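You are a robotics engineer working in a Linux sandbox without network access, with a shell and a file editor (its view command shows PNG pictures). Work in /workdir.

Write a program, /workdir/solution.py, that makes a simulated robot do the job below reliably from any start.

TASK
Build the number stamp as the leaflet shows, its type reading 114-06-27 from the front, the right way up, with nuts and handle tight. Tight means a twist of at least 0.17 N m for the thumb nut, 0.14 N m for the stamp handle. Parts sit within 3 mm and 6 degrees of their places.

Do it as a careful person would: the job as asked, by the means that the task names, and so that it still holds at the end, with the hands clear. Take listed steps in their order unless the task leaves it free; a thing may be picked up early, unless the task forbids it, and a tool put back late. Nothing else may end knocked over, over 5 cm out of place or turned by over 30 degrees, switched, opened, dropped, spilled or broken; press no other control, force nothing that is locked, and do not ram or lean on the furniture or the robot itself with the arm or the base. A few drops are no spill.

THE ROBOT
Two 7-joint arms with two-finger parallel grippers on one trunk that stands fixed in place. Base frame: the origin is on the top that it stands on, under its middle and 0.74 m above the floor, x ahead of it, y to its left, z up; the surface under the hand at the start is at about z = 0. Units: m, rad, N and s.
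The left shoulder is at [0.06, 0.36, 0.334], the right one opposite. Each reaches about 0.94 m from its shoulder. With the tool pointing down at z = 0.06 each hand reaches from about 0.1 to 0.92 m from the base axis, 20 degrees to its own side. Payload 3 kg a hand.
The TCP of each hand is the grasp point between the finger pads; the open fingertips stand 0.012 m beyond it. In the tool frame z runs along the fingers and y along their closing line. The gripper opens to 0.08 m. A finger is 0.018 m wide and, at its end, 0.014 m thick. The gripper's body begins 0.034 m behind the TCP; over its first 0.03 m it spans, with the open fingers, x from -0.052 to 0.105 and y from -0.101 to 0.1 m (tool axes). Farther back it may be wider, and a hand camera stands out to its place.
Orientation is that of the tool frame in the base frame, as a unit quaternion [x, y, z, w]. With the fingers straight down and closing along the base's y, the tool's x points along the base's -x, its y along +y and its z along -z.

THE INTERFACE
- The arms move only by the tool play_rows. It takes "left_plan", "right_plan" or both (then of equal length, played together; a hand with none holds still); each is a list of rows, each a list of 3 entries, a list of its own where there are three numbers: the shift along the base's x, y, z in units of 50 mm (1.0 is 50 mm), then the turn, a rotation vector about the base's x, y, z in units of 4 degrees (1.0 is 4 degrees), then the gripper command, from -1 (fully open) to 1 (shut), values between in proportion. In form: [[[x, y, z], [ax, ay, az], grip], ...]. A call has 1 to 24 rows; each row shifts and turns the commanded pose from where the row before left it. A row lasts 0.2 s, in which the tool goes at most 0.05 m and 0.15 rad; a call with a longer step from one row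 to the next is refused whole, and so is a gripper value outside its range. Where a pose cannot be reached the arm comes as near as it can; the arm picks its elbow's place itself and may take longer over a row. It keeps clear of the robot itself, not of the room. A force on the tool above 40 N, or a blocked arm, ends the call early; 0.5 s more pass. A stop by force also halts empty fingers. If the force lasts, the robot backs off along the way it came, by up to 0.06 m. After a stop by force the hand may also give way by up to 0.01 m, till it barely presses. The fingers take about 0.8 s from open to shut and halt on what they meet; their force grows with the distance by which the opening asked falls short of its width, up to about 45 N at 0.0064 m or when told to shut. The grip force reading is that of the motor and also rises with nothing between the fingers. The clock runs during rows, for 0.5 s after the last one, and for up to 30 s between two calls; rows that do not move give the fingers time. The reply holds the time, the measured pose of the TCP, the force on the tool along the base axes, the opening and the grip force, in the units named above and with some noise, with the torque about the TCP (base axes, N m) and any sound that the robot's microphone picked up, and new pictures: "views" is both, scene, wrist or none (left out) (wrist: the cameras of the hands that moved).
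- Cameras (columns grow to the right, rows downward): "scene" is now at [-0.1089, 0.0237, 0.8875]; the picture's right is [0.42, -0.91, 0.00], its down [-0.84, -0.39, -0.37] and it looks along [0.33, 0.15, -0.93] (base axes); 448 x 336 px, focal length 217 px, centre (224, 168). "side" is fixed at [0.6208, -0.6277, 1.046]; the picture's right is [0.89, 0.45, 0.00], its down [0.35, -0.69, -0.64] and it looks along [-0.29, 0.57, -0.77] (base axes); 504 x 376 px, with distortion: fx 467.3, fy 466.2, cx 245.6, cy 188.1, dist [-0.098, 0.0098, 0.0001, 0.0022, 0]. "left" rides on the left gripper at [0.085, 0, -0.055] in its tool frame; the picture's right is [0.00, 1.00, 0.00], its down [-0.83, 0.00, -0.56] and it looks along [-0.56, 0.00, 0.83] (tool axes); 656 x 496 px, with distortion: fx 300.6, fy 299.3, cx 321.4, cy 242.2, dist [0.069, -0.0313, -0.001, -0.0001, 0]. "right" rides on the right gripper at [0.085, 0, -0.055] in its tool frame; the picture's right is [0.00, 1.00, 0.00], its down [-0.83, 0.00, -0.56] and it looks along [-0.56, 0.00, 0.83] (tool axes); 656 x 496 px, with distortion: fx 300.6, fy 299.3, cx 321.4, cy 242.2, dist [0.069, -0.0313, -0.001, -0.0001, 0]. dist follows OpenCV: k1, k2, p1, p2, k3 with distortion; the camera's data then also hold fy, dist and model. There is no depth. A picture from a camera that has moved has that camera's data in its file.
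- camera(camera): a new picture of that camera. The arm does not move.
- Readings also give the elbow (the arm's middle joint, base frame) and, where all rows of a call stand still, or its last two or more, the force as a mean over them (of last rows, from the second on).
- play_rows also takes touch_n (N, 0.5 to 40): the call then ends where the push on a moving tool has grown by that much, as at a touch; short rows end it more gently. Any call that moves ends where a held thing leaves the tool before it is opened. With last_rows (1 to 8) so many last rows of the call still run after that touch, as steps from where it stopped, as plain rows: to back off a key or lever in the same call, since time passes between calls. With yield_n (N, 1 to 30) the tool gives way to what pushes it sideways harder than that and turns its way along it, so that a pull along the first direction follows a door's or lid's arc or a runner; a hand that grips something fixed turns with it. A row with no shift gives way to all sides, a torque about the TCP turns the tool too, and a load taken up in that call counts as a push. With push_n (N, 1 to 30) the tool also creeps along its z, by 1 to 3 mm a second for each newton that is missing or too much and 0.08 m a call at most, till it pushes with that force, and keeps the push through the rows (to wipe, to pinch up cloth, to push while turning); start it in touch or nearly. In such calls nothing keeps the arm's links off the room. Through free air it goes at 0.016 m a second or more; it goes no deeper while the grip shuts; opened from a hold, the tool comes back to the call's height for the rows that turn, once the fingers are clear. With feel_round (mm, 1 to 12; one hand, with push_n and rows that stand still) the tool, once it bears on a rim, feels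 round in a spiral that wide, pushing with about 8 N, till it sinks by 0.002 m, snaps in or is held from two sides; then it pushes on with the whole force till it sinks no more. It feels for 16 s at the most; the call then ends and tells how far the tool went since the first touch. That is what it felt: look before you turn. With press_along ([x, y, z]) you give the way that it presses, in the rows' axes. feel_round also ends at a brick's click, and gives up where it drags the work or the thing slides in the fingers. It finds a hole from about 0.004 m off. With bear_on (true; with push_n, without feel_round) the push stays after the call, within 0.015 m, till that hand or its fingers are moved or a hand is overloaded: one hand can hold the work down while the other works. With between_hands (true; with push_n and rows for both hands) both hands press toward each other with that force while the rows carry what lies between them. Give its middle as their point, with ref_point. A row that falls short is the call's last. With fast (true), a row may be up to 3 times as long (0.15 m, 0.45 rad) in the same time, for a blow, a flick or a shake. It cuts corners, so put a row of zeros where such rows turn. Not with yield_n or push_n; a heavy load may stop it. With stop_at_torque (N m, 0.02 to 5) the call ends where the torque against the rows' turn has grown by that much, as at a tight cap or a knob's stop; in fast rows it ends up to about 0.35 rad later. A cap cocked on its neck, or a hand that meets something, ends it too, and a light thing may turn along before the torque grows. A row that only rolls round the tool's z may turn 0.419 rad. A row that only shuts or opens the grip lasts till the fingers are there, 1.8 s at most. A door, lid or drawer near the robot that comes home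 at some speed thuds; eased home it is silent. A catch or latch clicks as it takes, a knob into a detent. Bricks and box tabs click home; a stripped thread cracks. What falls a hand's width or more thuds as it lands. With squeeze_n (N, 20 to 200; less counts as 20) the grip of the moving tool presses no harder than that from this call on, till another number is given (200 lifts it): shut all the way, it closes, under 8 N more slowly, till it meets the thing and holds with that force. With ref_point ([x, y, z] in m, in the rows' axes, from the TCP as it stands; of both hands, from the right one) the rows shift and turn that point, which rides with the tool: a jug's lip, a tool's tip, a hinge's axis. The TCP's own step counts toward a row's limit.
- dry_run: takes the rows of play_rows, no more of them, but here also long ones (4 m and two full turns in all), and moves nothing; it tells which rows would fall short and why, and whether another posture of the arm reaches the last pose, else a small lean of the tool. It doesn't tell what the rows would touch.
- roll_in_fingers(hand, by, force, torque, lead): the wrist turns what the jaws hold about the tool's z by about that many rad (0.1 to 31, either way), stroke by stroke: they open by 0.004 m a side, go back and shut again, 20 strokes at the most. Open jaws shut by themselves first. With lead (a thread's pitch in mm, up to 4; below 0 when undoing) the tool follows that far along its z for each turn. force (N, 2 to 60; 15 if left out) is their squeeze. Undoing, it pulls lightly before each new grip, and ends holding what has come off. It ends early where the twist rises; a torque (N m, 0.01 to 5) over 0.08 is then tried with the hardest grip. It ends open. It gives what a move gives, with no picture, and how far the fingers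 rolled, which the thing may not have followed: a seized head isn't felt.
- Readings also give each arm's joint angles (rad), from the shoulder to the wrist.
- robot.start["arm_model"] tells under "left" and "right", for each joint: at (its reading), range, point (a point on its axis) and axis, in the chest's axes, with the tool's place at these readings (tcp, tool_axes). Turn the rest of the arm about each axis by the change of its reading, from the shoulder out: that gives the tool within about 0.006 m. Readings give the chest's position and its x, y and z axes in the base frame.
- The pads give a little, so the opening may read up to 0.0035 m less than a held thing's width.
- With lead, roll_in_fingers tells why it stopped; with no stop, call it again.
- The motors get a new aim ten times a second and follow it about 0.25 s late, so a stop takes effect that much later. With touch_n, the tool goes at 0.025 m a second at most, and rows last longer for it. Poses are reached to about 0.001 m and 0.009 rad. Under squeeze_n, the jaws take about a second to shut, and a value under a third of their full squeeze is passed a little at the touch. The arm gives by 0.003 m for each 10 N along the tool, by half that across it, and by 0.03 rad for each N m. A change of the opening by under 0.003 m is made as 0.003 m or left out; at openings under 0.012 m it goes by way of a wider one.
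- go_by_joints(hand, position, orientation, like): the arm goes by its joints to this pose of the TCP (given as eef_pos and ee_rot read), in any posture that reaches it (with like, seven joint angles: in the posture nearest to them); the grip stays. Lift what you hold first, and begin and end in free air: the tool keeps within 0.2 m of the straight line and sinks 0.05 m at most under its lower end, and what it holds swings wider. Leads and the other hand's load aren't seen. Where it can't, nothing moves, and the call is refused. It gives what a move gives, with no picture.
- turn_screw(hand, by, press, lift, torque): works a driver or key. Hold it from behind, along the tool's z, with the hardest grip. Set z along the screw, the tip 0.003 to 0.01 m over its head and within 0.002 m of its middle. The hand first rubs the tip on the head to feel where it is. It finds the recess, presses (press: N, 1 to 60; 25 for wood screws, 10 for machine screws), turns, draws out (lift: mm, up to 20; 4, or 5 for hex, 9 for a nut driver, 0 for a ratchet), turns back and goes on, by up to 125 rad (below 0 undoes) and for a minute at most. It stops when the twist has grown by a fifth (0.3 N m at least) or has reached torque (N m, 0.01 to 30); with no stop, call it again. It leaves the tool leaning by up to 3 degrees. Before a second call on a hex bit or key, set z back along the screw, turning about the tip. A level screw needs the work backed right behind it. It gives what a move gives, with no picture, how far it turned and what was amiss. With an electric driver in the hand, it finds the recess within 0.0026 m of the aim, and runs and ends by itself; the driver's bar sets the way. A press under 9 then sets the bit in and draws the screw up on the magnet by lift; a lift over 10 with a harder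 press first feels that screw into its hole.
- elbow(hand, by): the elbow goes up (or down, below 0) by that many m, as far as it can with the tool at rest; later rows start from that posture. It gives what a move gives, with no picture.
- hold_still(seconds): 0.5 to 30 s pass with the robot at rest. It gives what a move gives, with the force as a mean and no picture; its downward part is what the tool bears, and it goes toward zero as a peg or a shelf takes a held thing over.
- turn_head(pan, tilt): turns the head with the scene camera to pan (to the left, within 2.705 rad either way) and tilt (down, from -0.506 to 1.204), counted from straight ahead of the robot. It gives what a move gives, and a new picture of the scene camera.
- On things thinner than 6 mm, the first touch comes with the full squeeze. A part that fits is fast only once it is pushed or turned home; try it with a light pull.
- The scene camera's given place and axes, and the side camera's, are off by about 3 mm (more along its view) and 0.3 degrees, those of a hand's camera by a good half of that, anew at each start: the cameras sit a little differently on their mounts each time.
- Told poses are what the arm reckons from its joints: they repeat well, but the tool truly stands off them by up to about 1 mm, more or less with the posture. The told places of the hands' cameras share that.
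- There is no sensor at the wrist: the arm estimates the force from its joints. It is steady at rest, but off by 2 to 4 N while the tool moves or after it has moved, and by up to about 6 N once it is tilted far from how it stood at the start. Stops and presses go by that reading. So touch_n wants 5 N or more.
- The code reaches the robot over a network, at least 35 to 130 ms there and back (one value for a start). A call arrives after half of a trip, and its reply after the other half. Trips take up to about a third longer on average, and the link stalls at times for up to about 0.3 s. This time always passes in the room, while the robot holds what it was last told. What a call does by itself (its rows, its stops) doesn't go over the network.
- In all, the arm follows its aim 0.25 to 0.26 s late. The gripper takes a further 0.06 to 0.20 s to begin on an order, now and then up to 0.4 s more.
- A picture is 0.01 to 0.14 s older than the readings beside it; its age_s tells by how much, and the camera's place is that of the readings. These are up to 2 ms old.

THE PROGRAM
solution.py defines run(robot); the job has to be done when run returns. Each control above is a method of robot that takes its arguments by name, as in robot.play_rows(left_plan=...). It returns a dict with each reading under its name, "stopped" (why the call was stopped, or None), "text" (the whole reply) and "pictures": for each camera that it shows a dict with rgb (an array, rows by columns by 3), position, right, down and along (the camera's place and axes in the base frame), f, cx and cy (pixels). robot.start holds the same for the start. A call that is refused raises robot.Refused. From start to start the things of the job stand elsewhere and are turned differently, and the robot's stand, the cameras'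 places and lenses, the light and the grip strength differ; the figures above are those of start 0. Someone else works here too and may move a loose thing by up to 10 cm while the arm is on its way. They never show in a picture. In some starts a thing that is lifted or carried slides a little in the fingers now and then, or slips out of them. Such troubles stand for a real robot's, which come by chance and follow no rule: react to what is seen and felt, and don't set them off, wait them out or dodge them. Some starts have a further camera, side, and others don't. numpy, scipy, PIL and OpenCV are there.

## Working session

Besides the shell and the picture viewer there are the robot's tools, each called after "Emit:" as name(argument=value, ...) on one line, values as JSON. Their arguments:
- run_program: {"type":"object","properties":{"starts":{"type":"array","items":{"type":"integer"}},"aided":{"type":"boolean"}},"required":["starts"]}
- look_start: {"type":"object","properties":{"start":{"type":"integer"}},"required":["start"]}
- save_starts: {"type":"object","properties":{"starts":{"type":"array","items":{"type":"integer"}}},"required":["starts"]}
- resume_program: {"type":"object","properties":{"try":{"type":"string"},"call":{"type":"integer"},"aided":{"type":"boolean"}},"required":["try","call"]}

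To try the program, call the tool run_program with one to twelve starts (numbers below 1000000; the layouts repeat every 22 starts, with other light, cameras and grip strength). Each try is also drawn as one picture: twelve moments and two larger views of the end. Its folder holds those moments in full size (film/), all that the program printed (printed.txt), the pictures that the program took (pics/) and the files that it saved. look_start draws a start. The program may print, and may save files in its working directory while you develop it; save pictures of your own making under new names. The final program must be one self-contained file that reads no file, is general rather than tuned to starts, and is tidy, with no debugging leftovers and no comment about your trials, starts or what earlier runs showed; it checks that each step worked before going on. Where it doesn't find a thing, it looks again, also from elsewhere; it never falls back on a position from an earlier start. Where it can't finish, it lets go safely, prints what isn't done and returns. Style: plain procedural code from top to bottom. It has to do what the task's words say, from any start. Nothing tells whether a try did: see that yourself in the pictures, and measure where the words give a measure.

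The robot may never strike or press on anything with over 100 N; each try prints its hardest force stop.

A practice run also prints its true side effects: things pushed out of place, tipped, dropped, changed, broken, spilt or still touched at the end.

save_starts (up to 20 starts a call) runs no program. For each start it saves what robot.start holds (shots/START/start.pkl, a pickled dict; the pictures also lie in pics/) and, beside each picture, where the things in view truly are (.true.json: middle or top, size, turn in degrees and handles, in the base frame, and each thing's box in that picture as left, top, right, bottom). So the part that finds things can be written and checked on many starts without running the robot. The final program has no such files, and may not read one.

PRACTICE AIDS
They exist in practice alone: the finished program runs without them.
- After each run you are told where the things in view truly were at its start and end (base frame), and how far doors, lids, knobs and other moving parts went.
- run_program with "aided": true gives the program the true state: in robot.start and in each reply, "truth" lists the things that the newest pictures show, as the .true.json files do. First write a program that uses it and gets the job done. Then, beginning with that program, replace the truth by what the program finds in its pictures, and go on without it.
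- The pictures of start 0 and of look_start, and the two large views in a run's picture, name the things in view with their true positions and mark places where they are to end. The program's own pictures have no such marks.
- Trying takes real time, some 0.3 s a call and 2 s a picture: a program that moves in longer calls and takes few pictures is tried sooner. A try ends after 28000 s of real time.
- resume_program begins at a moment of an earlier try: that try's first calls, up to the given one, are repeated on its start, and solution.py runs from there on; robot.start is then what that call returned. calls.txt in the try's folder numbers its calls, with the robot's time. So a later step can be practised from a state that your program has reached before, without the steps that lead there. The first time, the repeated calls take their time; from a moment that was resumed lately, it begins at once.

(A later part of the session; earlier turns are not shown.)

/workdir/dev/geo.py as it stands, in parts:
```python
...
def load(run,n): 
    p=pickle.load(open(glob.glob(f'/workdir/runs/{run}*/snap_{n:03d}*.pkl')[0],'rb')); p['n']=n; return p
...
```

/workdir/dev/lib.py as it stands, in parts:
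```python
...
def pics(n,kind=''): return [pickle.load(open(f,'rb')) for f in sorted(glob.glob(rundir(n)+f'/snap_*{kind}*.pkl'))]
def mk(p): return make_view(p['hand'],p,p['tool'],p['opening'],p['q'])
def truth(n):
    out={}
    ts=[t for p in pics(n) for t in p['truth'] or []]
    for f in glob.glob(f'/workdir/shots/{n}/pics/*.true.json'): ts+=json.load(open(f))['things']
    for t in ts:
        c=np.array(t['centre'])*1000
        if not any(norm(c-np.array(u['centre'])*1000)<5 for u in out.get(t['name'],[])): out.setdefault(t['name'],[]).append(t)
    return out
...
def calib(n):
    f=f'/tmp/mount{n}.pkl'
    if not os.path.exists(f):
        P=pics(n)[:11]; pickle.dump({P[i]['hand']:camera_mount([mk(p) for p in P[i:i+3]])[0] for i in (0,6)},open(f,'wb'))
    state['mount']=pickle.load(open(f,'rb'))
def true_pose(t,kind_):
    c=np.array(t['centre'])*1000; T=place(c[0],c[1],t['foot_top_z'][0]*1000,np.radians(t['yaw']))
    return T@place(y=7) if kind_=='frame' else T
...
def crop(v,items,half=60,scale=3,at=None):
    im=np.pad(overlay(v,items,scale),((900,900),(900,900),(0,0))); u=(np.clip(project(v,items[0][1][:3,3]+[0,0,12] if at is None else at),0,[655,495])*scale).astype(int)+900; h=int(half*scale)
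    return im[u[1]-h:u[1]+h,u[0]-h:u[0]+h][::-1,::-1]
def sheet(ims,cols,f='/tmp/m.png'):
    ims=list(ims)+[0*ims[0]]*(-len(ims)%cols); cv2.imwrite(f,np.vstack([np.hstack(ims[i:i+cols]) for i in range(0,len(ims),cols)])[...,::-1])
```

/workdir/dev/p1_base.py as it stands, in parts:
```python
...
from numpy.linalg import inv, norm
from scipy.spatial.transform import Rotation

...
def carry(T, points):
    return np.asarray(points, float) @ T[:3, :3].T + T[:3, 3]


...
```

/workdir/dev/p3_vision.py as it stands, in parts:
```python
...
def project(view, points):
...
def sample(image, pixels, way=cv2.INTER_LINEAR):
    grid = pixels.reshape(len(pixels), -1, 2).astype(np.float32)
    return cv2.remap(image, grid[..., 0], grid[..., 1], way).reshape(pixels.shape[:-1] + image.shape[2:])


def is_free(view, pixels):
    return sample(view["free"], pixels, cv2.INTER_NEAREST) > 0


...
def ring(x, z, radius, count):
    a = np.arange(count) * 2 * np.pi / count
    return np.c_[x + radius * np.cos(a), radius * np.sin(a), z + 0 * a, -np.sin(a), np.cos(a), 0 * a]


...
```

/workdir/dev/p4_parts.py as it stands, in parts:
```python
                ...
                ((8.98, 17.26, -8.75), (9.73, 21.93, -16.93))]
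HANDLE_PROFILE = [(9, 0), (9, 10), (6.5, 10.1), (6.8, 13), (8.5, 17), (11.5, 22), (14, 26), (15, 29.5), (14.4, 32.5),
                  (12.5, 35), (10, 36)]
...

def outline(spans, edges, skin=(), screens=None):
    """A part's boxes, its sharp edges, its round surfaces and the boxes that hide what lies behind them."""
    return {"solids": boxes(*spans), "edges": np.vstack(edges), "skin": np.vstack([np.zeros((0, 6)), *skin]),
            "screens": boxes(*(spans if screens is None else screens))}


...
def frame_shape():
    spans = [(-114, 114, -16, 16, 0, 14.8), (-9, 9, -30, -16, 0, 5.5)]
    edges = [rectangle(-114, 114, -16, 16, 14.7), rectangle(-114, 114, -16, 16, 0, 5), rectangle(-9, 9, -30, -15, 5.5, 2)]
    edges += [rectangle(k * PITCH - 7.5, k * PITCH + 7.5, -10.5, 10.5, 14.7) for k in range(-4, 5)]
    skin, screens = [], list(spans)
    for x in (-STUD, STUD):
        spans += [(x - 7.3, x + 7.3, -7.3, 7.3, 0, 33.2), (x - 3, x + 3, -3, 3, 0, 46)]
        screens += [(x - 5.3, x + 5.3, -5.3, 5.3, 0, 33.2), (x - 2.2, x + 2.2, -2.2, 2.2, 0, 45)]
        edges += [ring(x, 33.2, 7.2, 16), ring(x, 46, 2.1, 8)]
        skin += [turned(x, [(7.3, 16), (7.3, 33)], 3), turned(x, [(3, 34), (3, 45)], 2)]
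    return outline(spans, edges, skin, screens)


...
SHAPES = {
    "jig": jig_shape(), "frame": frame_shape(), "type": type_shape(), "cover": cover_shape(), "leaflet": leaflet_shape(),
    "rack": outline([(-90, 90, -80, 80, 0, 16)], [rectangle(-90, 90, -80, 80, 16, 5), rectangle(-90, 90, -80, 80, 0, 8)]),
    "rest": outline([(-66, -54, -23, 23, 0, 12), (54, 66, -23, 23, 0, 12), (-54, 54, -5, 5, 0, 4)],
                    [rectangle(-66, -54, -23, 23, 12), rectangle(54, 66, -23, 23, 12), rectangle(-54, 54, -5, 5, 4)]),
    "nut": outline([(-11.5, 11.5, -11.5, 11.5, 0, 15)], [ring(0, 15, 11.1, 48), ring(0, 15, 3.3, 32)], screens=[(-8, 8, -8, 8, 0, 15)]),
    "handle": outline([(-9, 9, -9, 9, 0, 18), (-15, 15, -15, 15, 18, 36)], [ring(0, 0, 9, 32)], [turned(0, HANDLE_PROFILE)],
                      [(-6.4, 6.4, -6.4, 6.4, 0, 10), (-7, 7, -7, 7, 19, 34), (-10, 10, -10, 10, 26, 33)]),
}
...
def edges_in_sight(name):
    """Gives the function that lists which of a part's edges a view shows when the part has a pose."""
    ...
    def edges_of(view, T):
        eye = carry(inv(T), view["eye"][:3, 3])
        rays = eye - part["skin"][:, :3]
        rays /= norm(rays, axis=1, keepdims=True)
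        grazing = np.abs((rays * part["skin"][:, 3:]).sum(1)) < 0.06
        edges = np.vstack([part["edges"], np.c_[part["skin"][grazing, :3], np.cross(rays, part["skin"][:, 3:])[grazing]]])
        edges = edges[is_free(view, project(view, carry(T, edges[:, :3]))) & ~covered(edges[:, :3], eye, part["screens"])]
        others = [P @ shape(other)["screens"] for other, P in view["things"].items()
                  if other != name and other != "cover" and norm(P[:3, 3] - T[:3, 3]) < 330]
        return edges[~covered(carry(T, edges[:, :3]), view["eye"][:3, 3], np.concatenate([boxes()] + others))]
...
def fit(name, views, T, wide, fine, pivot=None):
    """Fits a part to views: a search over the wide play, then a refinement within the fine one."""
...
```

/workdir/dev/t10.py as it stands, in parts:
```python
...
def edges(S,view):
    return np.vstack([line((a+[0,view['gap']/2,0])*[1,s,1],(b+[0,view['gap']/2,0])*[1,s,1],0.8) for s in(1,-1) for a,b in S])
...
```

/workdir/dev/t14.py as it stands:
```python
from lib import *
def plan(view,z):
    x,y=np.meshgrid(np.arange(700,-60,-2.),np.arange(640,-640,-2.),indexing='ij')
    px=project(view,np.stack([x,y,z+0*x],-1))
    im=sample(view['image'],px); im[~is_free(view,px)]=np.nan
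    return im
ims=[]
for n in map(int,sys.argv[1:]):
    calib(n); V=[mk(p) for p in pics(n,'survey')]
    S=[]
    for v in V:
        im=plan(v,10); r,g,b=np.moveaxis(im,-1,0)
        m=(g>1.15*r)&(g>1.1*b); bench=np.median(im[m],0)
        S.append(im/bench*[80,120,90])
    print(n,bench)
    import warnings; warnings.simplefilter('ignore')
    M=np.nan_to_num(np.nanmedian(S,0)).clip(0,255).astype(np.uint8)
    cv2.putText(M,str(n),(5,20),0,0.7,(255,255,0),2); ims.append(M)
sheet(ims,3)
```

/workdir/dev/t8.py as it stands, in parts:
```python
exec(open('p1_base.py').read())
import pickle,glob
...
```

View /tmp/m.png

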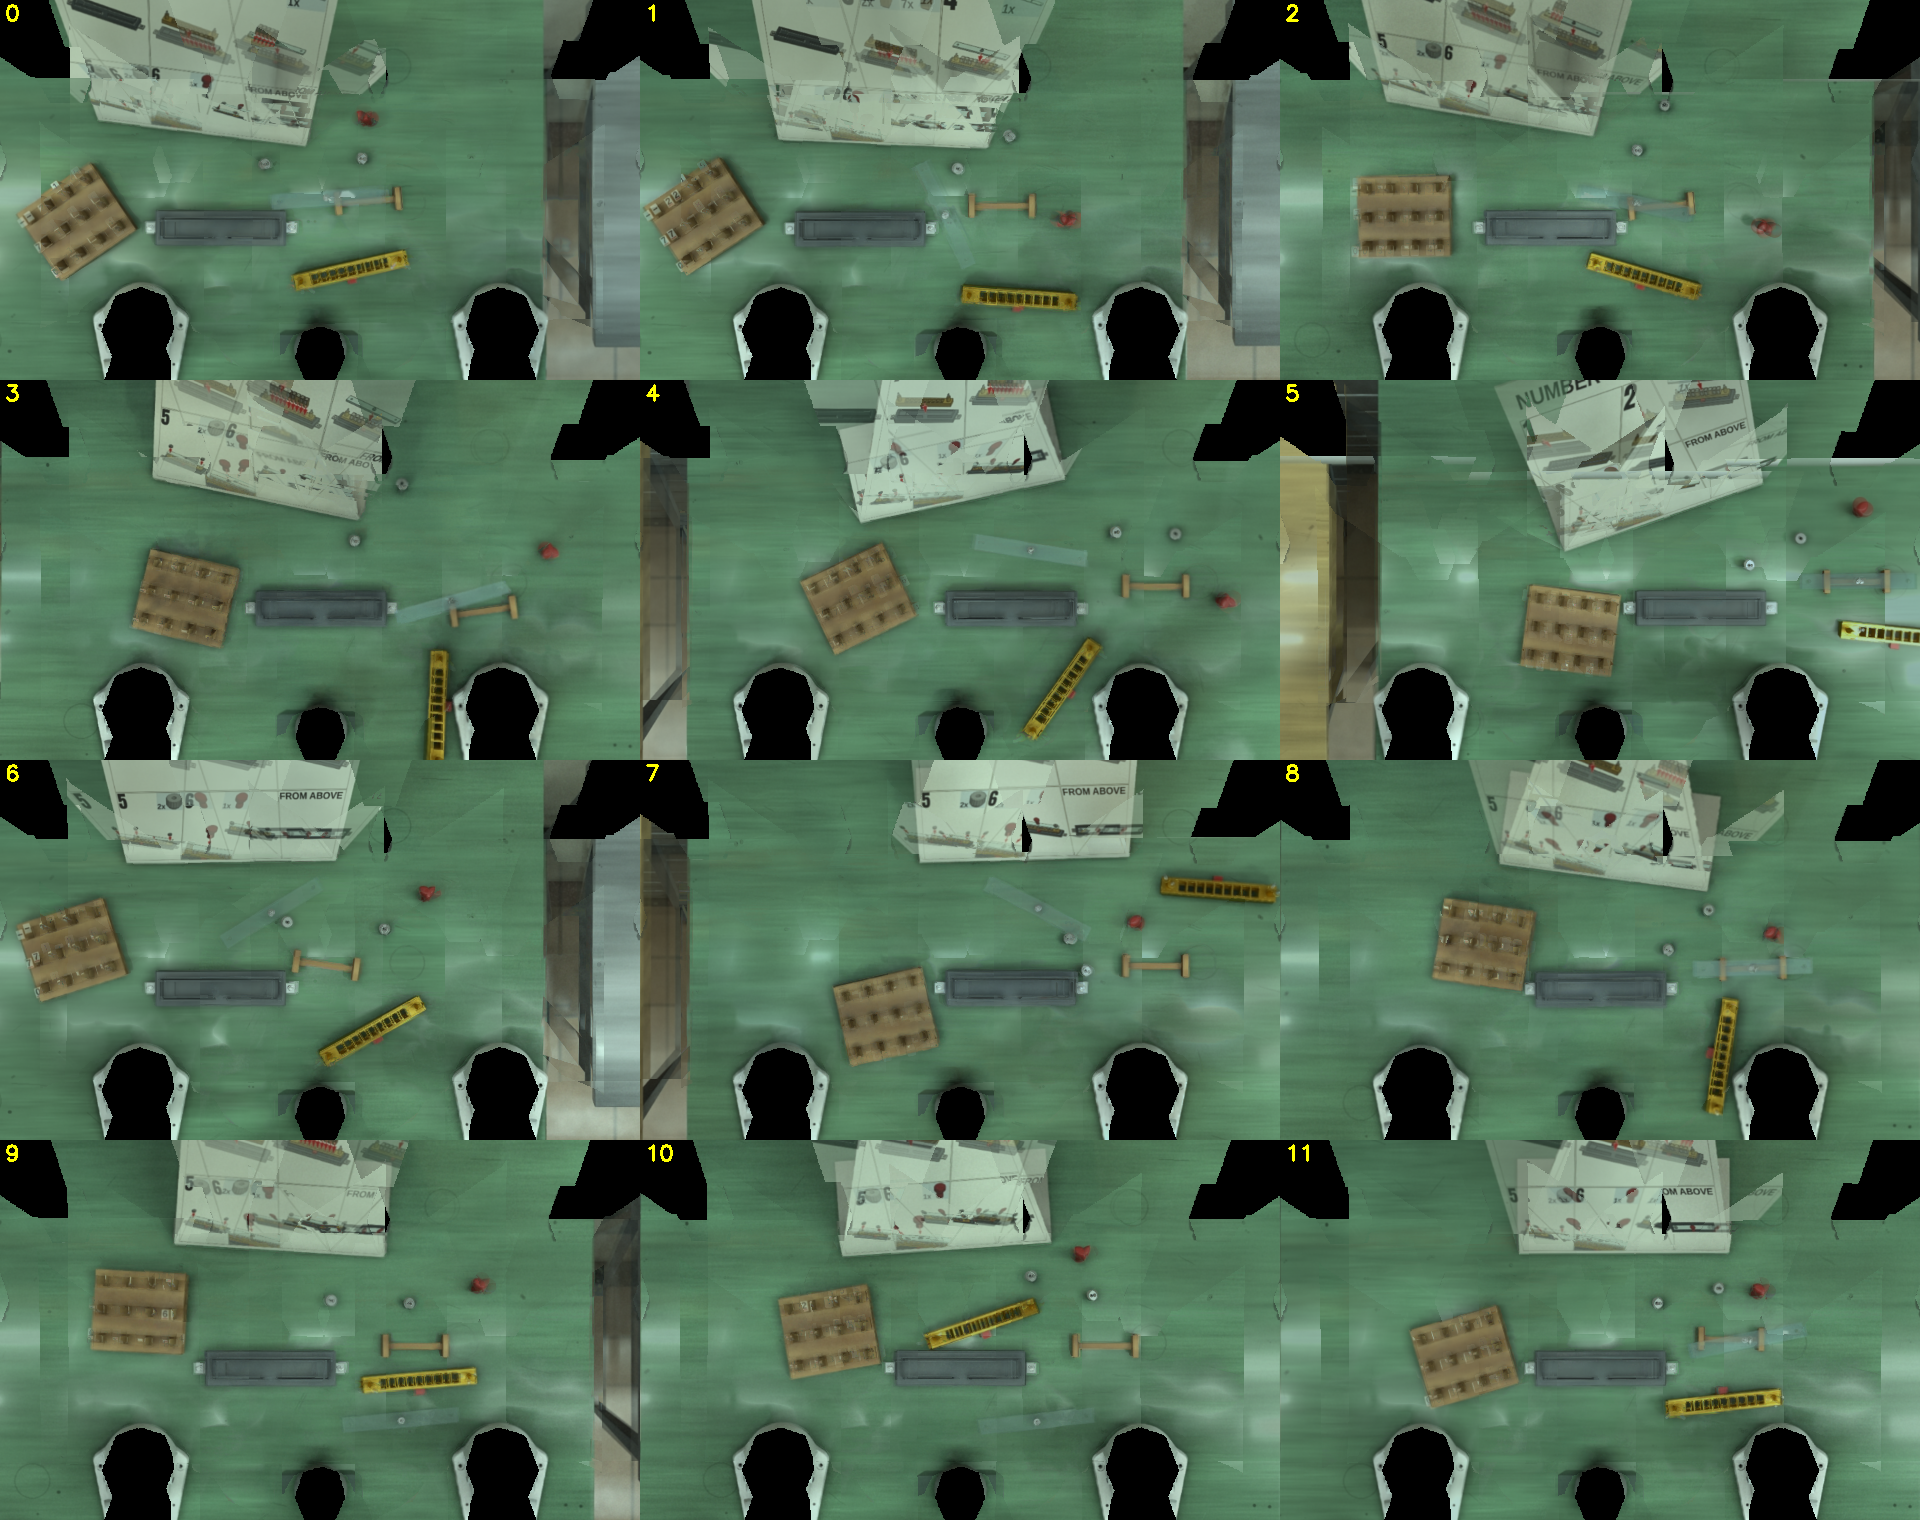

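```bash
cd /workdir/dev; sed -i 's/np.arange(640,-640,-2.)/np.arange(800,-800,-2.5)/; s/np.arange(700,-60,-2.)/np.arange(720,-100,-2.5)/' t14.py; python t14.py 12 13 14 15 16 17 18 19 20 21 5 7 >/dev/null; python - <<'E'
from lib import *
for n in range(22):
    t=truth(n); s=''
    for k,v in t.items():
        if 'type' in k and 'rack' not in k: continue
        for u in v: s+=' %s(%d,%d,%d;%d)'%(k.split()[-1][:4],*(np.array(u['centre'])*1000),u['yaw'])
    print(n,s)
E
```

```text
0  fram(155,-61,23;-77) cove(304,-16,18;-87) nut(372,113,8;-113) nut(384,-84,8;-84) hand(460,-92,18;121) leaf(531,227,133;-97) rest(299,-95,6;-85)
1  fram(99,-117,23;-94) cove(272,30,8;26) nut(366,6,8;-91) nut(427,-99,8;-114) hand(261,-213,18;-7) leaf(511,151,133;-92) rest(290,-83,6;-91) rack(271,512,8;-57)
2  fram(142,-84,23;-106) cove(294,-71,20;-102) nut(399,-74,8;-82) nut(489,-128,8;-87) hand(248,-327,18;42) leaf(559,206,133;-100) rest(289,-121,6;-85) rack(268,390,8;-89)
3  fram(47,-240,23;-3) cove(259,-261,17;106) nut(379,-67,8;-56) nut(491,-163,8;29) hand(354,-451,18;-135) rack(266,271,8;-103) leaf(560,113,133;-102) rest(239,-325,6;-82)
4  fram(82,-208,23;-35) cove(362,-140,8;-99) nut(397,-309,8;-58) nut(394,-429,8;145) hand(260,-522,18;29) rack(264,204,8;-64) leaf(555,17,133;-78) rest(290,-390,6;-90)
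5  fram(185,-592,23;-96) cove(298,-512,20;-89) nut(331,-296,8;95) nut(384,-399,8;-116) hand(439,-517,18;-73) leaf(519,-95,133;-71) rest(298,-512,6;-89) rack(202,61,8;-97)
6  fram(154,-107,23;-61) cove(397,98,8;122) nut(377,67,8;-98) nut(362,-128,8;99) hand(430,-211,18;140) leaf(596,179,133;-89) rest(291,-12,6;-98) rack(322,496,8;-72)
7  fram(448,-515,23;86) cove(405,-154,8;-117) nut(343,-216,8;-101) nut(280,-251,8;-87) hand(376,-351,18;-63) leaf(600,-124,133;-88) rest(290,-390,6;-90) rack(189,150,8;-77)
8  fram(113,-236,23;171) cove(286,-305,20;-88) nut(403,-215,8;-87) nut(323,-135,8;-114) hand(355,-342,18;95) rack(334,234,8;-99) leaf(566,-18,133;-98) rest(286,-305,6;-88)
9  fram(214,-198,23;-85) cove(140,-162,8;-85) nut(380,-21,8;-94) nut(374,-177,8;-102) hand(408,-314,18;101) leaf(578,77,133;-94) rest(290,-190,6;-90) rack(358,361,8;-93)
10  fram(328,-46,23;-72) cove(137,-153,8;97) nut(428,-142,8;8) nut(391,-263,8;-125) hand(469,-240,18;-78) rack(317,263,8;-80) leaf(580,35,133;-86) rest(290,-290,6;-90)
11  fram(184,-245,23;96) cove(300,-294,20;-79) nut(375,-114,8;68) nut(404,-235,8;-79) hand(398,-313,18;28) rack(269,272,8;-74) leaf(573,-47,133;-90) rest(303,-261,6;-91)
12  fram(119,-90,23;92) cove(432,-295,8;-86) nut(320,21,8;-85) nut(337,-88,8;146) hand(302,-343,18;105) leaf(552,147,133;-91) rest(290,-190,6;-90) rack(333,380,8;-93)
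13  fram(320,-519,23;-179) cove(430,-313,8;-97) nut(298,-251,8;76) nut(366,-272,8;-54) hand(360,-394,18;-62) rest(290,-390,6;-90) leaf(581,-206,133;-92) rack(354,72,8;-71)
14  fram(132,-158,23;134) cove(304,-132,20;-89) nut(400,29,8;36) nut(409,-23,8;1) hand(461,-142,18;-128) leaf(589,162,133;-93) rest(304,-132,6;-89) rack(314,395,8;-68)
15  fram(485,-458,23;70) cove(226,-204,12;177) nut(442,-140,8;116) nut(359,-321,8;-99) hand(343,-462,18;-154) rack(347,169,8;-107) leaf(591,19,133;-88) rest(290,-340,6;-90)
16  fram(35,-154,23;171) cove(344,-23,8;-85) nut(271,-118,8;-105) nut(309,-236,8;-77) hand(281,-382,18;1) rack(302,224,8;-70) leaf(534,27,133;-92) rest(240,-240,6;-90)
17  fram(378,-35,23;116) cove(183,-179,15;-99) nut(431,-190,8;-76) nut(402,-241,8;-108) hand(411,-322,18;-147) leaf(594,58,133;-87) rest(290,-290,6;-90)
18  fram(208,-190,23;-90) cove(133,-86,8;-100) nut(334,-12,8;-61) nut(424,-36,8;-67) hand(231,-381,18;-145) leaf(581,164,133;-84) rest(290,-190,6;-90) rack(293,380,8;-104)
19  fram(132,-176,23;95) cove(233,-267,20;83) nut(430,-150,8;138) nut(327,-177,8;130) hand(446,-232,18;-31) leaf(586,-111,133;-92) rest(245,-221,6;-91) rack(262,294,8;-103)
20  fram(133,-90,23;-111) cove(460,-259,8;105) nut(292,70,8;-46) nut(294,-3,8;130) hand(369,-133,18;-91) leaf(588,142,133;-92) rest(290,-190,6;-90) rack(350,364,8;-57)
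21  fram(55,-168,23;144) cove(257,-319,20;-99) nut(219,-132,8;-164) nut(279,-113,8;166) hand(334,-182,18;-4) leaf(482,-51,133;-95) rest(249,-275,6;-85) rack(259,304,8;-114)
```

View /tmp/m.png

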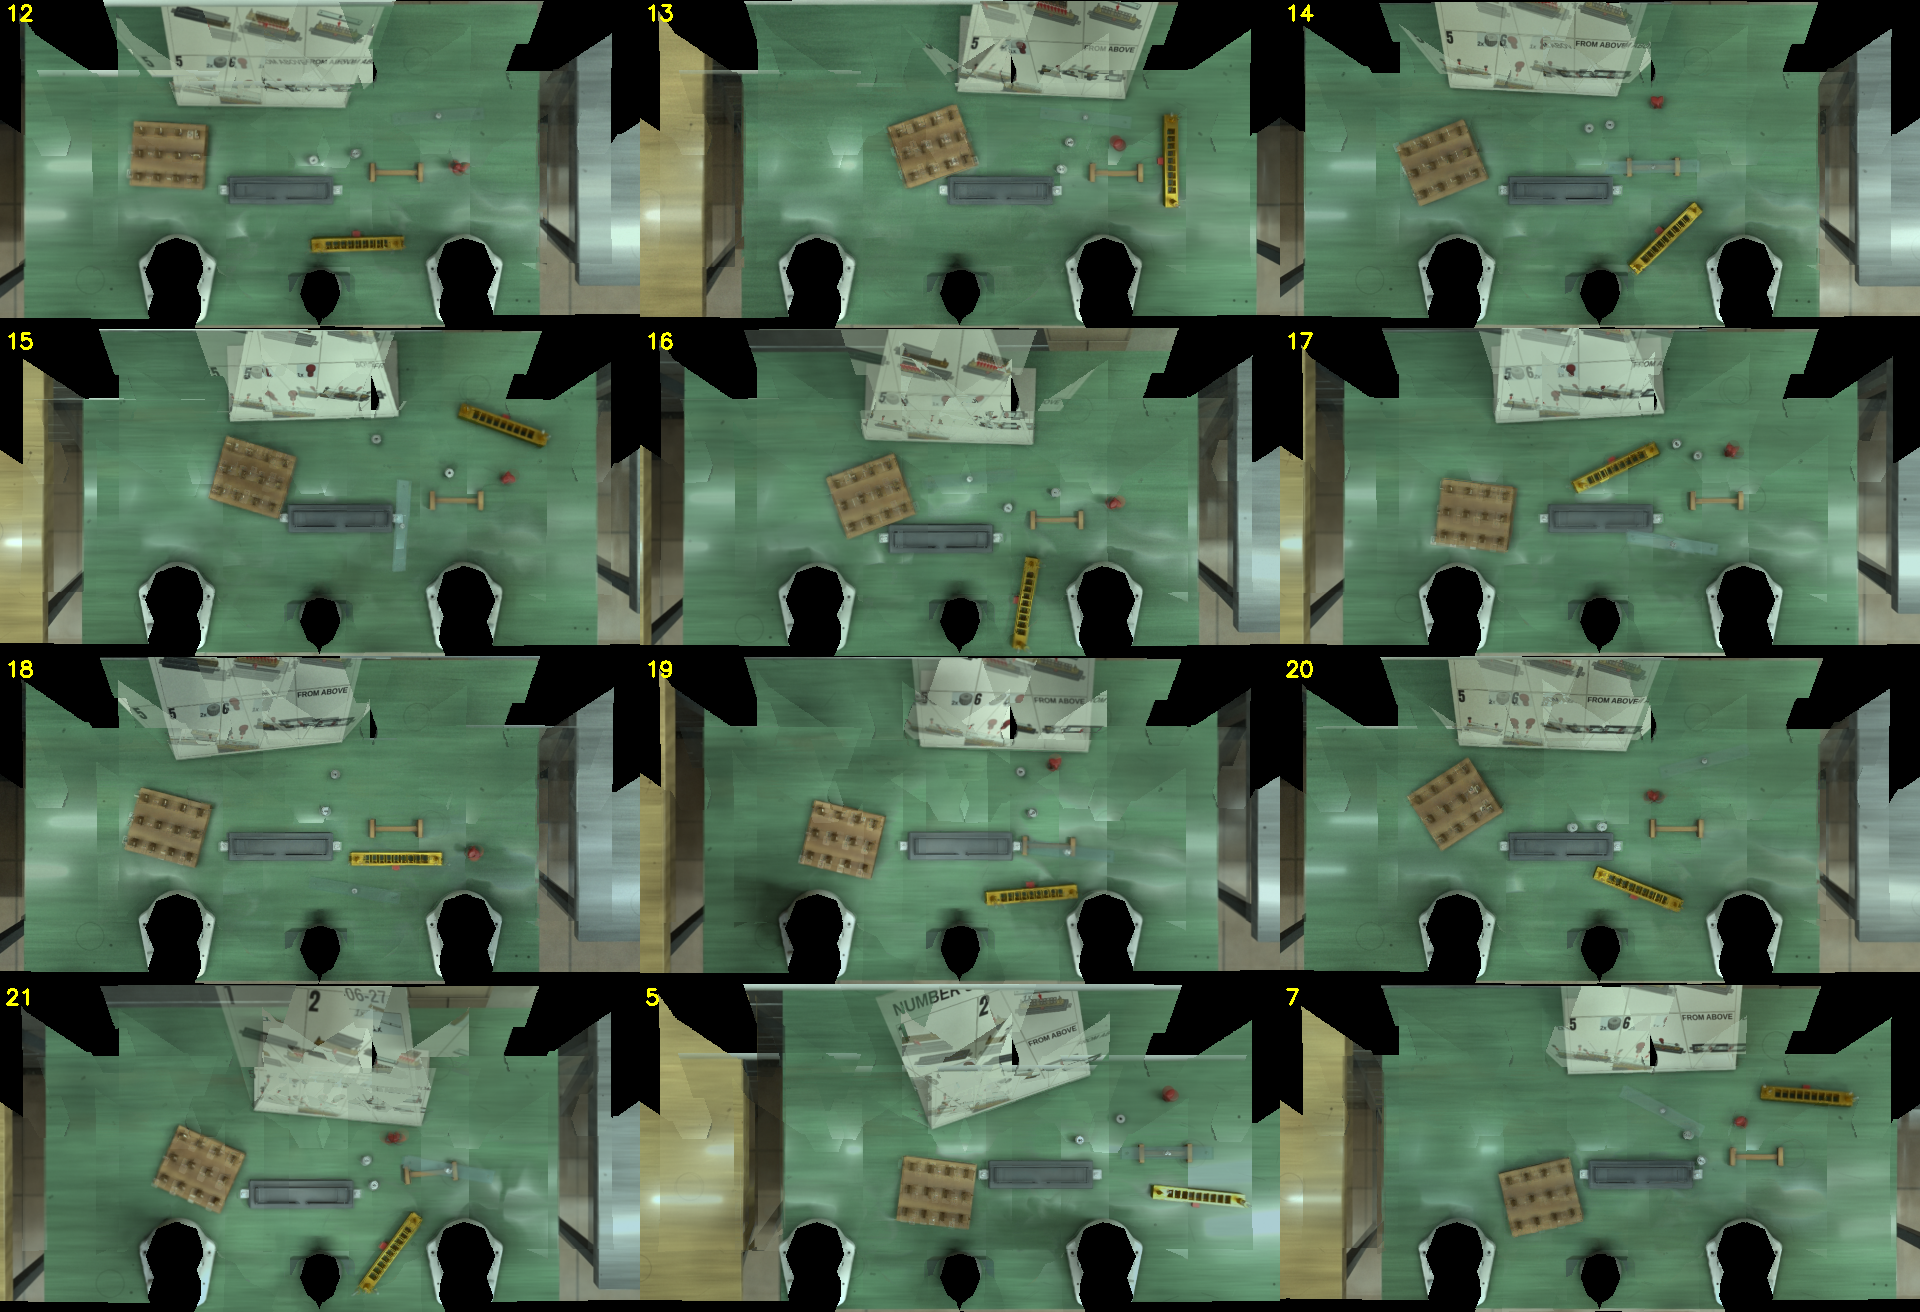

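```bash
cd /workdir/dev; cat > t15.py <<'E'
from lib import *
import warnings; warnings.simplefilter('ignore')
def tint(v):
    im=v['image']; r,g,b=np.moveaxis(im,-1,0)
    m=(g>1.12*r)&(g>1.1*b)&(v['free']>0); bench=np.median(im[m],0)
    r,g,b=np.moveaxis(np.log((im+8)/(bench+8)),-1,0)
    return np.stack([(r+g+b)/3,r-g,b-g],-1).astype(np.float32)
out={}
for n in range(1,22):
    calib(n); V=[mk(p) for p in pics(n,'survey')]; F=[tint(v) for v in V]; t=truth(n)
    def col(pts):
        vals=[]
        for v,f in zip(V,F):
            px=project(v,pts); s=sample(f,px[None])[0]; s[~is_free(v,px[None])[0]]=np.nan; vals.append(s)
        return np.nanmedian(np.nanmedian(vals,0),0)
    for k,us in t.items():
        kk=k.split()[-1]
        for u in us[:2]:
            T=true_pose(u,kk)
            pts={'frame':[(x,y,15) for x in range(-80,81,20) for y in(-13,13)],'cover':[(x,y,5) for x in(-85,-40,40,85,-30,30) for y in(-6,6)],'nut':[(7,0,15),(0,7,15),(-7,0,15),(0,-7,15)],
             'handle':[(0,0,36),(5,0,35)],'rest':[(60,0,12),(-60,0,12),(0,0,4),(60,15,12),(-60,15,12)],'rack':[(x,y,16) for x in(-46,0,46) for y in(-28,28)],'leaflet':[(x,-90,12) for x in range(-200,200,20)],'type':[(4,6,36),(-4,6,36),(0,0,36)]}.get(kk)
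            if pts: out.setdefault(kk,[]).append(col(carry(T,pts)))
            if kk=='cover': out.setdefault('stud',[]).append(col(carry(T,[(0,0,9),(3,0,9),(-3,0,9)])))
            if kk=='frame': out.setdefault('tab',[]).append(col(carry(T,[(0,-23,5),(3,-23,5),(-3,-23,5)])))
for k,v in out.items():
    v=np.array(v); print(k,np.nanmedian(v,0),np.nanmin(v,0),np.nanmax(v,0))
print(np.array(out['cover']).T)
E
python t15.py
```

```text
frame [ 0.07  0.44 -0.59] [-0.27  0.22 -0.73] [0.58 0.5  0.  ]
tab [-0.17  0.96  0.16] [-0.59  0.67 -0.16] [0.28 1.16 0.19]
type [0.61 0.27 0.14] [0.11 0.24 0.04] [0.79 0.35 0.21]
cover [0.12 0.07 0.13] [0.04 0.03 0.07] [0.27 0.14 0.17]
stud [0.35 0.24 0.2 ] [0.05 0.2  0.17] [0.53 0.25 0.22]
nut [0.39 0.24 0.2 ] [0.08 0.22 0.15] [0.7  0.26 0.26]
handle [-0.19  1.02  0.16] [-0.36  0.73  0.13] [0.13 1.15 0.2 ]
leaflet [0.44 0.25 0.14] [0.34 0.24 0.12] [0.53 0.27 0.15]
rest [ 0.19  0.47 -0.09] [ 0.13  0.34 -0.12] [0.23 0.49 0.05]
rack [ 0.04  0.48 -0.07] [-0.17  0.45 -0.11] [ 0.1   0.51 -0.02]
[[0.19 0.12 0.21 0.18 0.09 0.06 0.09 0.22 0.04 0.06 0.27 0.04 0.11 0.15 0.23 0.13 0.23 0.04 0.12 0.05 0.14]
 [0.05 0.1  0.06 0.06 0.13 0.04 0.05 0.14 0.08 0.07 0.11 0.05 0.03 0.14 0.08 0.04 0.08 0.04 0.07 0.05 0.09]
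 [0.1  0.15 0.16 0.13 0.15 0.09 0.1  0.16 0.12 0.11 0.17 0.08 0.07 0.16 0.17 0.09 0.16 0.09 0.15 0.08 0.17]]
```

```bash
cd /workdir/dev; cat > t16.py <<'E'
from lib import *
# handle profile from close views: overlay for a smooth profile
ims=[]
for n in (1,5,9,12,14,20):
    calib(n); t=truth(n); u=[v for k,v in t.items() if 'handle' in k][0][0]
    P=pics(n,'handlehover')
    if not P: continue
    v=mk(P[0]); T=true_pose(u,'handle')
    ims.append(crop(v,[('handle',T)],half=70,scale=4,at=T[:3,3]+[0,0,18]))
sheet(ims,3)
E
python t16.py
```

```text
(no output)
```

View /tmp/m.png

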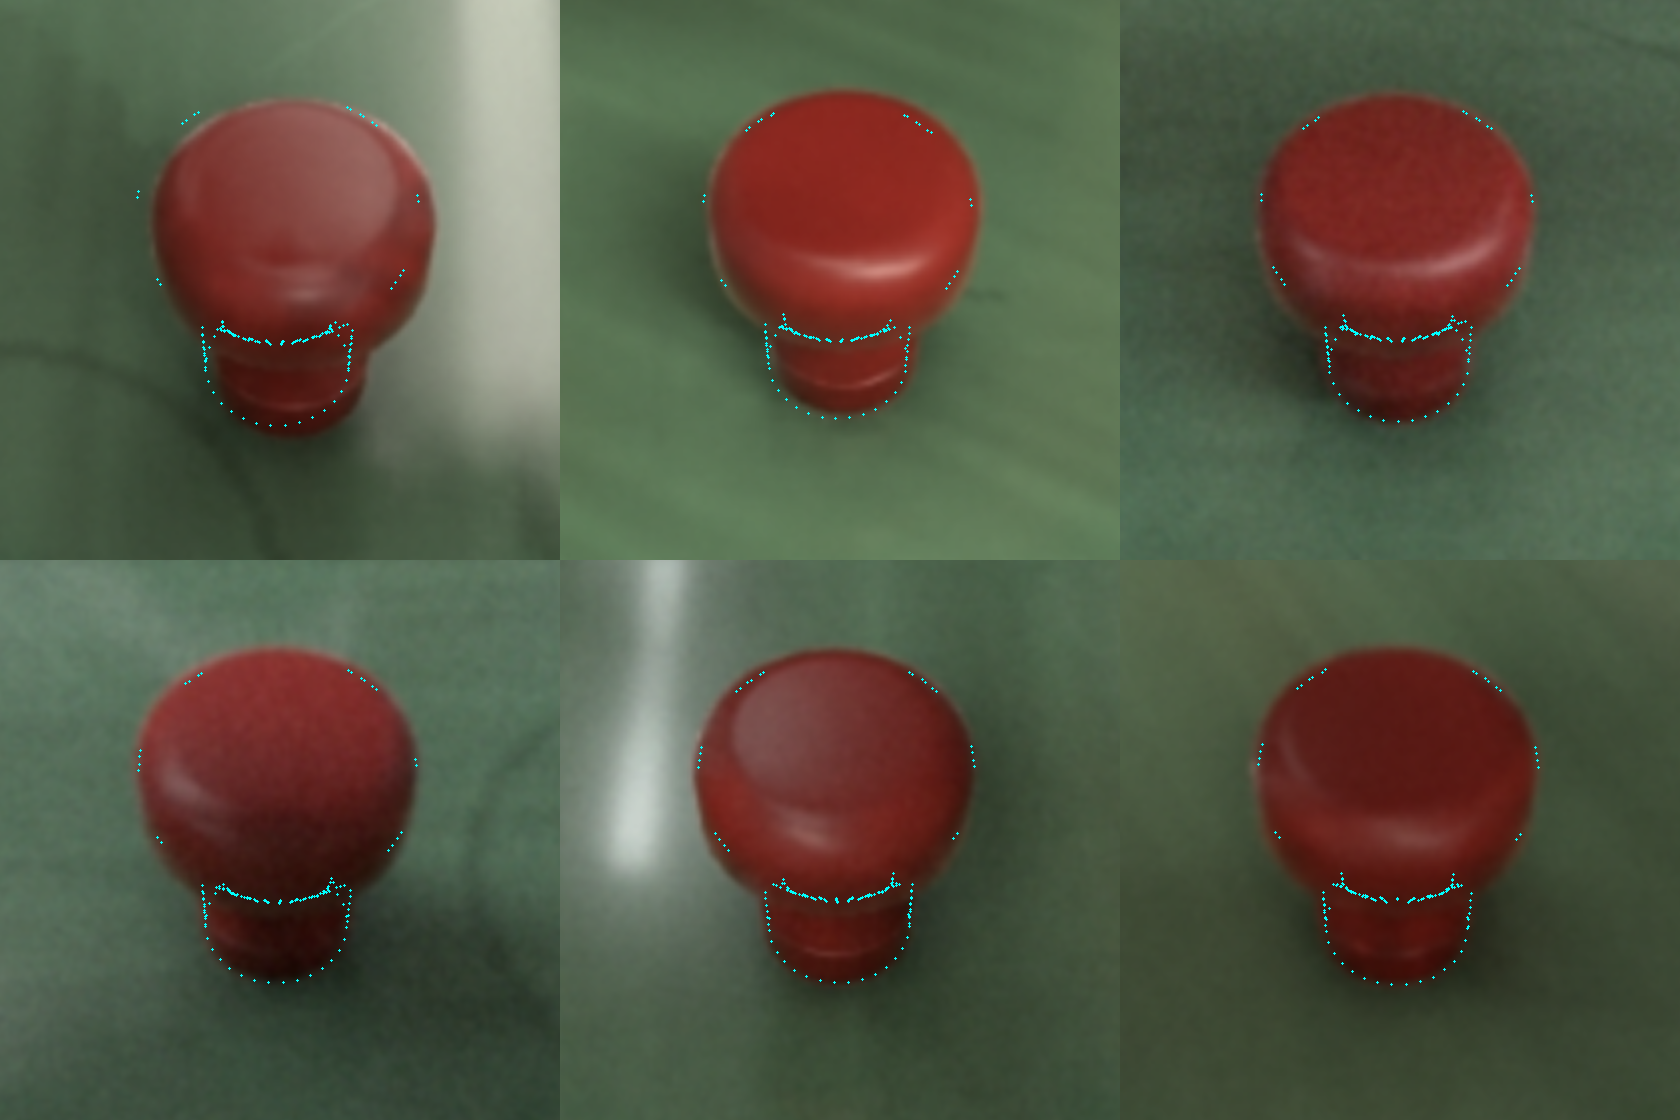

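```bash
cd /workdir/dev; ls ../runs/007_start10/*.pkl | sed -n 10,20p; python - <<'E'
import pickle,cv2,glob,numpy as np
f=sorted(glob.glob('/workdir/runs/007_start10/snap_*.pkl'))
ims=[]
for k in (12,13,14):
    p=pickle.load(open(f[k],'rb')); ims.append(cv2.resize(p['rgb'][::-1,::-1,::-1],None,fx=1,fy=1))
    print(f[k],p.keys(),[ (t['name'],t['centre'],t.get('size')) for t in p['truth'] if 'handle' in t['name']])
cv2.imwrite('/tmp/m.png',np.hstack(ims))
E
```

```text
../runs/007_start10/snap_010_frame.pkl
../runs/007_start10/snap_011_frame.pkl
../runs/007_start10/snap_012_part.pkl
../runs/007_start10/snap_013_part.pkl
../runs/007_start10/snap_014_part.pkl
../runs/007_start10/snap_015_part.pkl
../runs/007_start10/snap_016_part.pkl
../runs/007_start10/snap_017_part.pkl
../runs/007_start10/snap_018_part.pkl
../runs/007_start10/snap_019_part.pkl
../runs/007_start10/snap_020_part.pkl
/workdir/runs/007_start10/snap_013_part.pkl dict_keys(['position', 'right', 'down', 'along', 'f', 'cx', 'cy', 'fy', 'dist', 'model', 'age_s', 'rgb', 'tcp', 'R', 'truth']) [('stamp handle', [0.469, -0.24, 0.018], [0.03, 0.03, 0.036])]
/workdir/runs/007_start10/snap_014_part.pkl dict_keys(['position', 'right', 'down', 'along', 'f', 'cx', 'cy', 'fy', 'dist', 'model', 'age_s', 'rgb', 'tcp', 'R', 'truth']) [('stamp handle', [0.437, -0.294, 0.013], [0.03, 0.03, 0.036])]
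/workdir/runs/007_start10/snap_015_part.pkl dict_keys(['position', 'right', 'down', 'along', 'f', 'cx', 'cy', 'fy', 'dist', 'model', 'age_s', 'rgb', 'tcp', 'R', 'truth']) [('stamp handle', [0.437, -0.294, 0.013], [0.03, 0.03, 0.036])]
```

View /tmp/m.png

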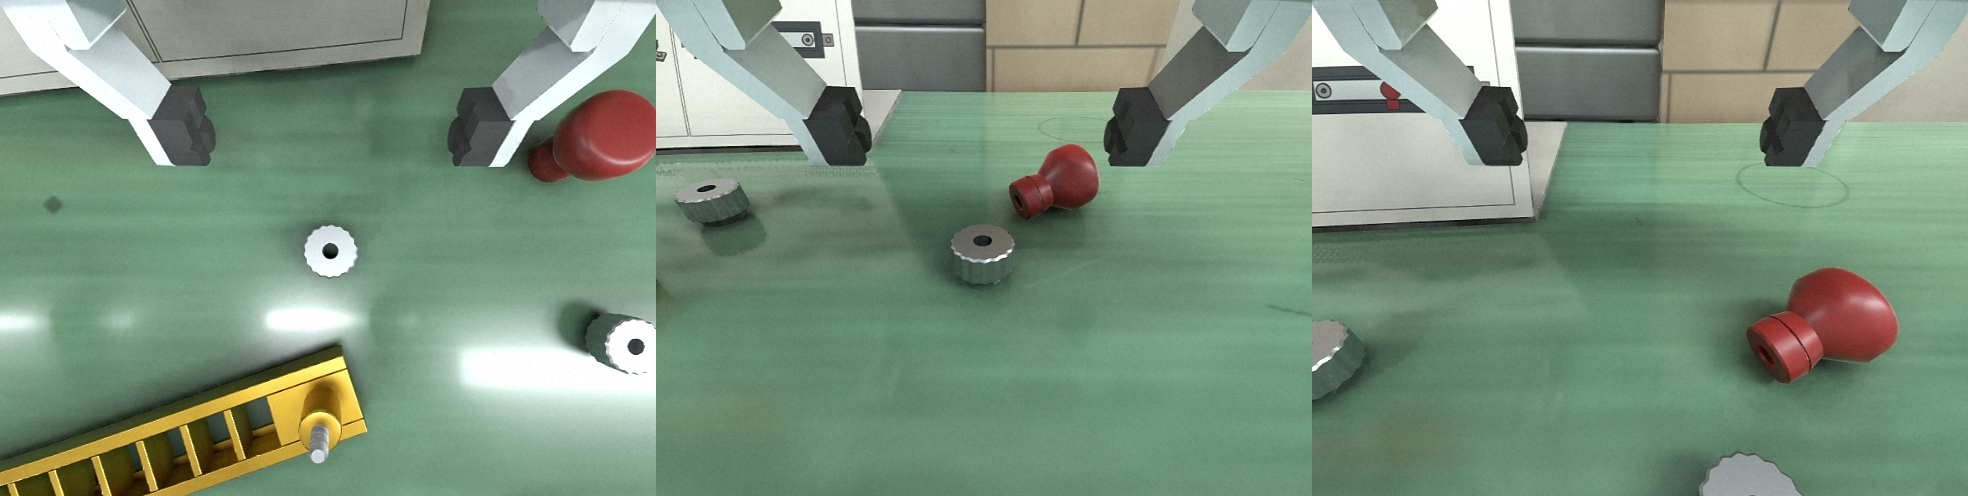

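```bash
cd /workdir/dev; python - <<'E'
s=open('p4_parts.py').read()
a=s.index('HANDLE_PROFILE ='); b=s.index('def outline')
s=s[:a]+'''BULB = [(7.0, 13.0), (9.5, 18.0), (13.0, 23.5), (15.0, 29.0), (14.2, 33.0), (12.3, 35.3), (9.5, 36.0)]


def turned(x, profile, count):
    """Rings (x, radius, z, normal) of the round surface that a smooth profile of (radius, z) sweeps."""
    curve = CubicSpline(np.arange(len(profile)), profile)
    along = np.linspace(0, len(profile) - 1, count)
    return np.c_[np.full(count, x), curve(along), curve(along, 1)[:, ::-1] * [1, -1]]


def silhouette(rings, eye):
    """The points, with directions, where the sight from an eye grazes a round surface."""
    x, radius, z, outward, upward = rings.T
    bearing, far = np.arctan2(eye[1], eye[0] - x), np.hypot(eye[1], eye[0] - x)
    cosine = (radius - upward * (eye[2] - z) / np.maximum(outward, 1e-6)) / np.maximum(far, 1e-6)
    found = []
    for s in (1, -1):
        a = bearing + s * np.arccos(np.clip(cosine, -1, 1))
        points = np.c_[x + radius * np.cos(a), radius * np.sin(a), z]
        ways = np.cross(eye - points, np.c_[outward * np.cos(a), outward * np.sin(a), upward])
        found.append(np.c_[points, ways / norm(ways, axis=1, keepdims=True)][np.abs(cosine) < 1])
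    return np.vstack(found)


'''+s[b:]
s=s.replace('np.vstack([np.zeros((0, 6)), *skin])','np.vstack([np.zeros((0, 5)), *skin])')
s=s.replace('skin += [turned(x, [(7.3, 16), (7.3, 33)], 3), turned(x, [(3, 34), (3, 45)], 2)]','skin += [turned(x, [(7.3, 17), (7.3, 32)], 7), turned(x, [(3, 35), (3, 44)], 6)]')
s=s.replace('[turned(0, HANDLE_PROFILE)],','[turned(0, BULB, 70), turned(0, [(9, 1), (9, 9)], 6)],')
a=s.index('        rays = eye - part'); b=s.index('        edges = edges[is_free')
s=s[:a]+'        edges = np.vstack([part["edges"], silhouette(part["skin"], eye)])\n'+s[b:]
s=s.replace('[(-6.4, 6.4, -6.4, 6.4, 0, 10), (-7, 7, -7, 7, 19, 34), (-10, 10, -10, 10, 26, 33)]','[(-6.4, 6.4, -6.4, 6.4, 0, 10), (-7, 7, -7, 7, 19, 34), (-9.5, 9.5, -9.5, 9.5, 25, 33)]')
open('p4_parts.py','w').write(s)
s=open('p1_base.py').read()
s=s.replace('from scipy.spatial.transform','from scipy.interpolate import CubicSpline\nfrom scipy.spatial.transform')
open('p1_base.py','w').write(s)
E
cat > t17.py <<'E'
from lib import *
from scipy.optimize import minimize
D=[]
for n in range(1,22):
    P=pics(n,'handlehover')
    if not P: continue
    calib(n); u=[v for k,v in truth(n).items() if 'handle' in k][0][0]
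    D.append([n,mk(P[0]),true_pose(u,'handle'),true_pose(u,'handle')])
def setshape(p):
    B=[(r,z) for r,z in zip(p[:7],[13,18,23.5,29,33,35.3,36])]; B[5]=(p[5],p[8]); B[6]=(p[6],36)
    SHAPES['handle']['skin']=np.vstack([turned(0,B,70),turned(0,[(p[7],1),(p[7],9)],6)]); SHAPES['handle']['edges']=ring(0,0.3,p[7],32)
def cost(p):
    setshape(p); tot=0;cnt=0
    for n,v,T,_ in D:
        e=edges_in_sight('handle')(v,T); px=project(v,carry(T,e[:,:3])); al=project(v,carry(T,e[:,:3]+.1*e[:,3:]))-px; al/=norm(al,axis=1,keepdims=True); nr=al[:,::-1]*[-1,1]
        c=sample(v['red'],np.stack([px+nr,px-nr],1),cv2.INTER_CUBIC); tot+=np.abs(c[:,0]-c[:,1]).mean()
    return -tot/len(D)+0.002*((p-p0)**2).sum()
for d in D:
    im=d[1]['image']; d[1]['red']=cv2.GaussianBlur((im[...,0]-im[...,1])/(im.sum(2)+20),(0,0),0.8)*4
p0=np.array([7,9.5,13,15,14.2,12.3,9.5,9,35.3]); p=p0.copy()
for it in range(3):
    setshape(p); E=[]
    for d in D:
        d[2],met=fit('handle',[d[1]],d[3],(5,5,0,0,0,0),(3,3,0,0,0,0)); E.append([*(d[2]-d[3])[:2,3],met])
    E=np.array(E); print(E.mean(0),E.std(0))
    p=minimize(cost,p,method='Powell',options=dict(maxiter=2,xtol=.02,ftol=1e-3)).x; print(p)
print(E.T)
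sheet([crop(v,[('handle',T)],half=70,scale=4,at=T[:3,3]+[0,0,18]) for n,v,T,_ in D[:6]],3)
E
time python t17.py
```

```text
[-0.2  -0.01  0.66] [0.7  0.98 0.06]
[10.62 11.56 13.45 14.41 14.27 13.22  9.5   8.85 35.29]
[-0.26 -0.16  0.8 ] [0.78 0.94 0.09]
[ 9.99 11.4  13.29 14.32 14.26 13.33  9.31  8.56 35.29]
[-0.39 -0.23  0.82] [0.96 1.09 0.1 ]
[ 9.87 11.21 13.03 14.25 14.29 13.5   9.46  8.44 35.51]
[[-1.61  0.72 -0.77 -0.08  0.15 -1.24 -1.91 -1.41  1.06 -0.19  1.01 -0.99  0.63 -0.82]
 [ 2.82  0.29 -1.95 -1.06  0.74  0.07 -0.32  0.16 -0.04 -1.42 -0.5  -0.4  -0.83 -0.85]
 [ 0.79  0.83  0.92  0.85  0.87  0.83  0.54  0.93  0.84  0.78  0.67  0.89  0.82  0.9 ]]
real	0m5.521s
user	0m5.033s
sys	0m0.550s
```

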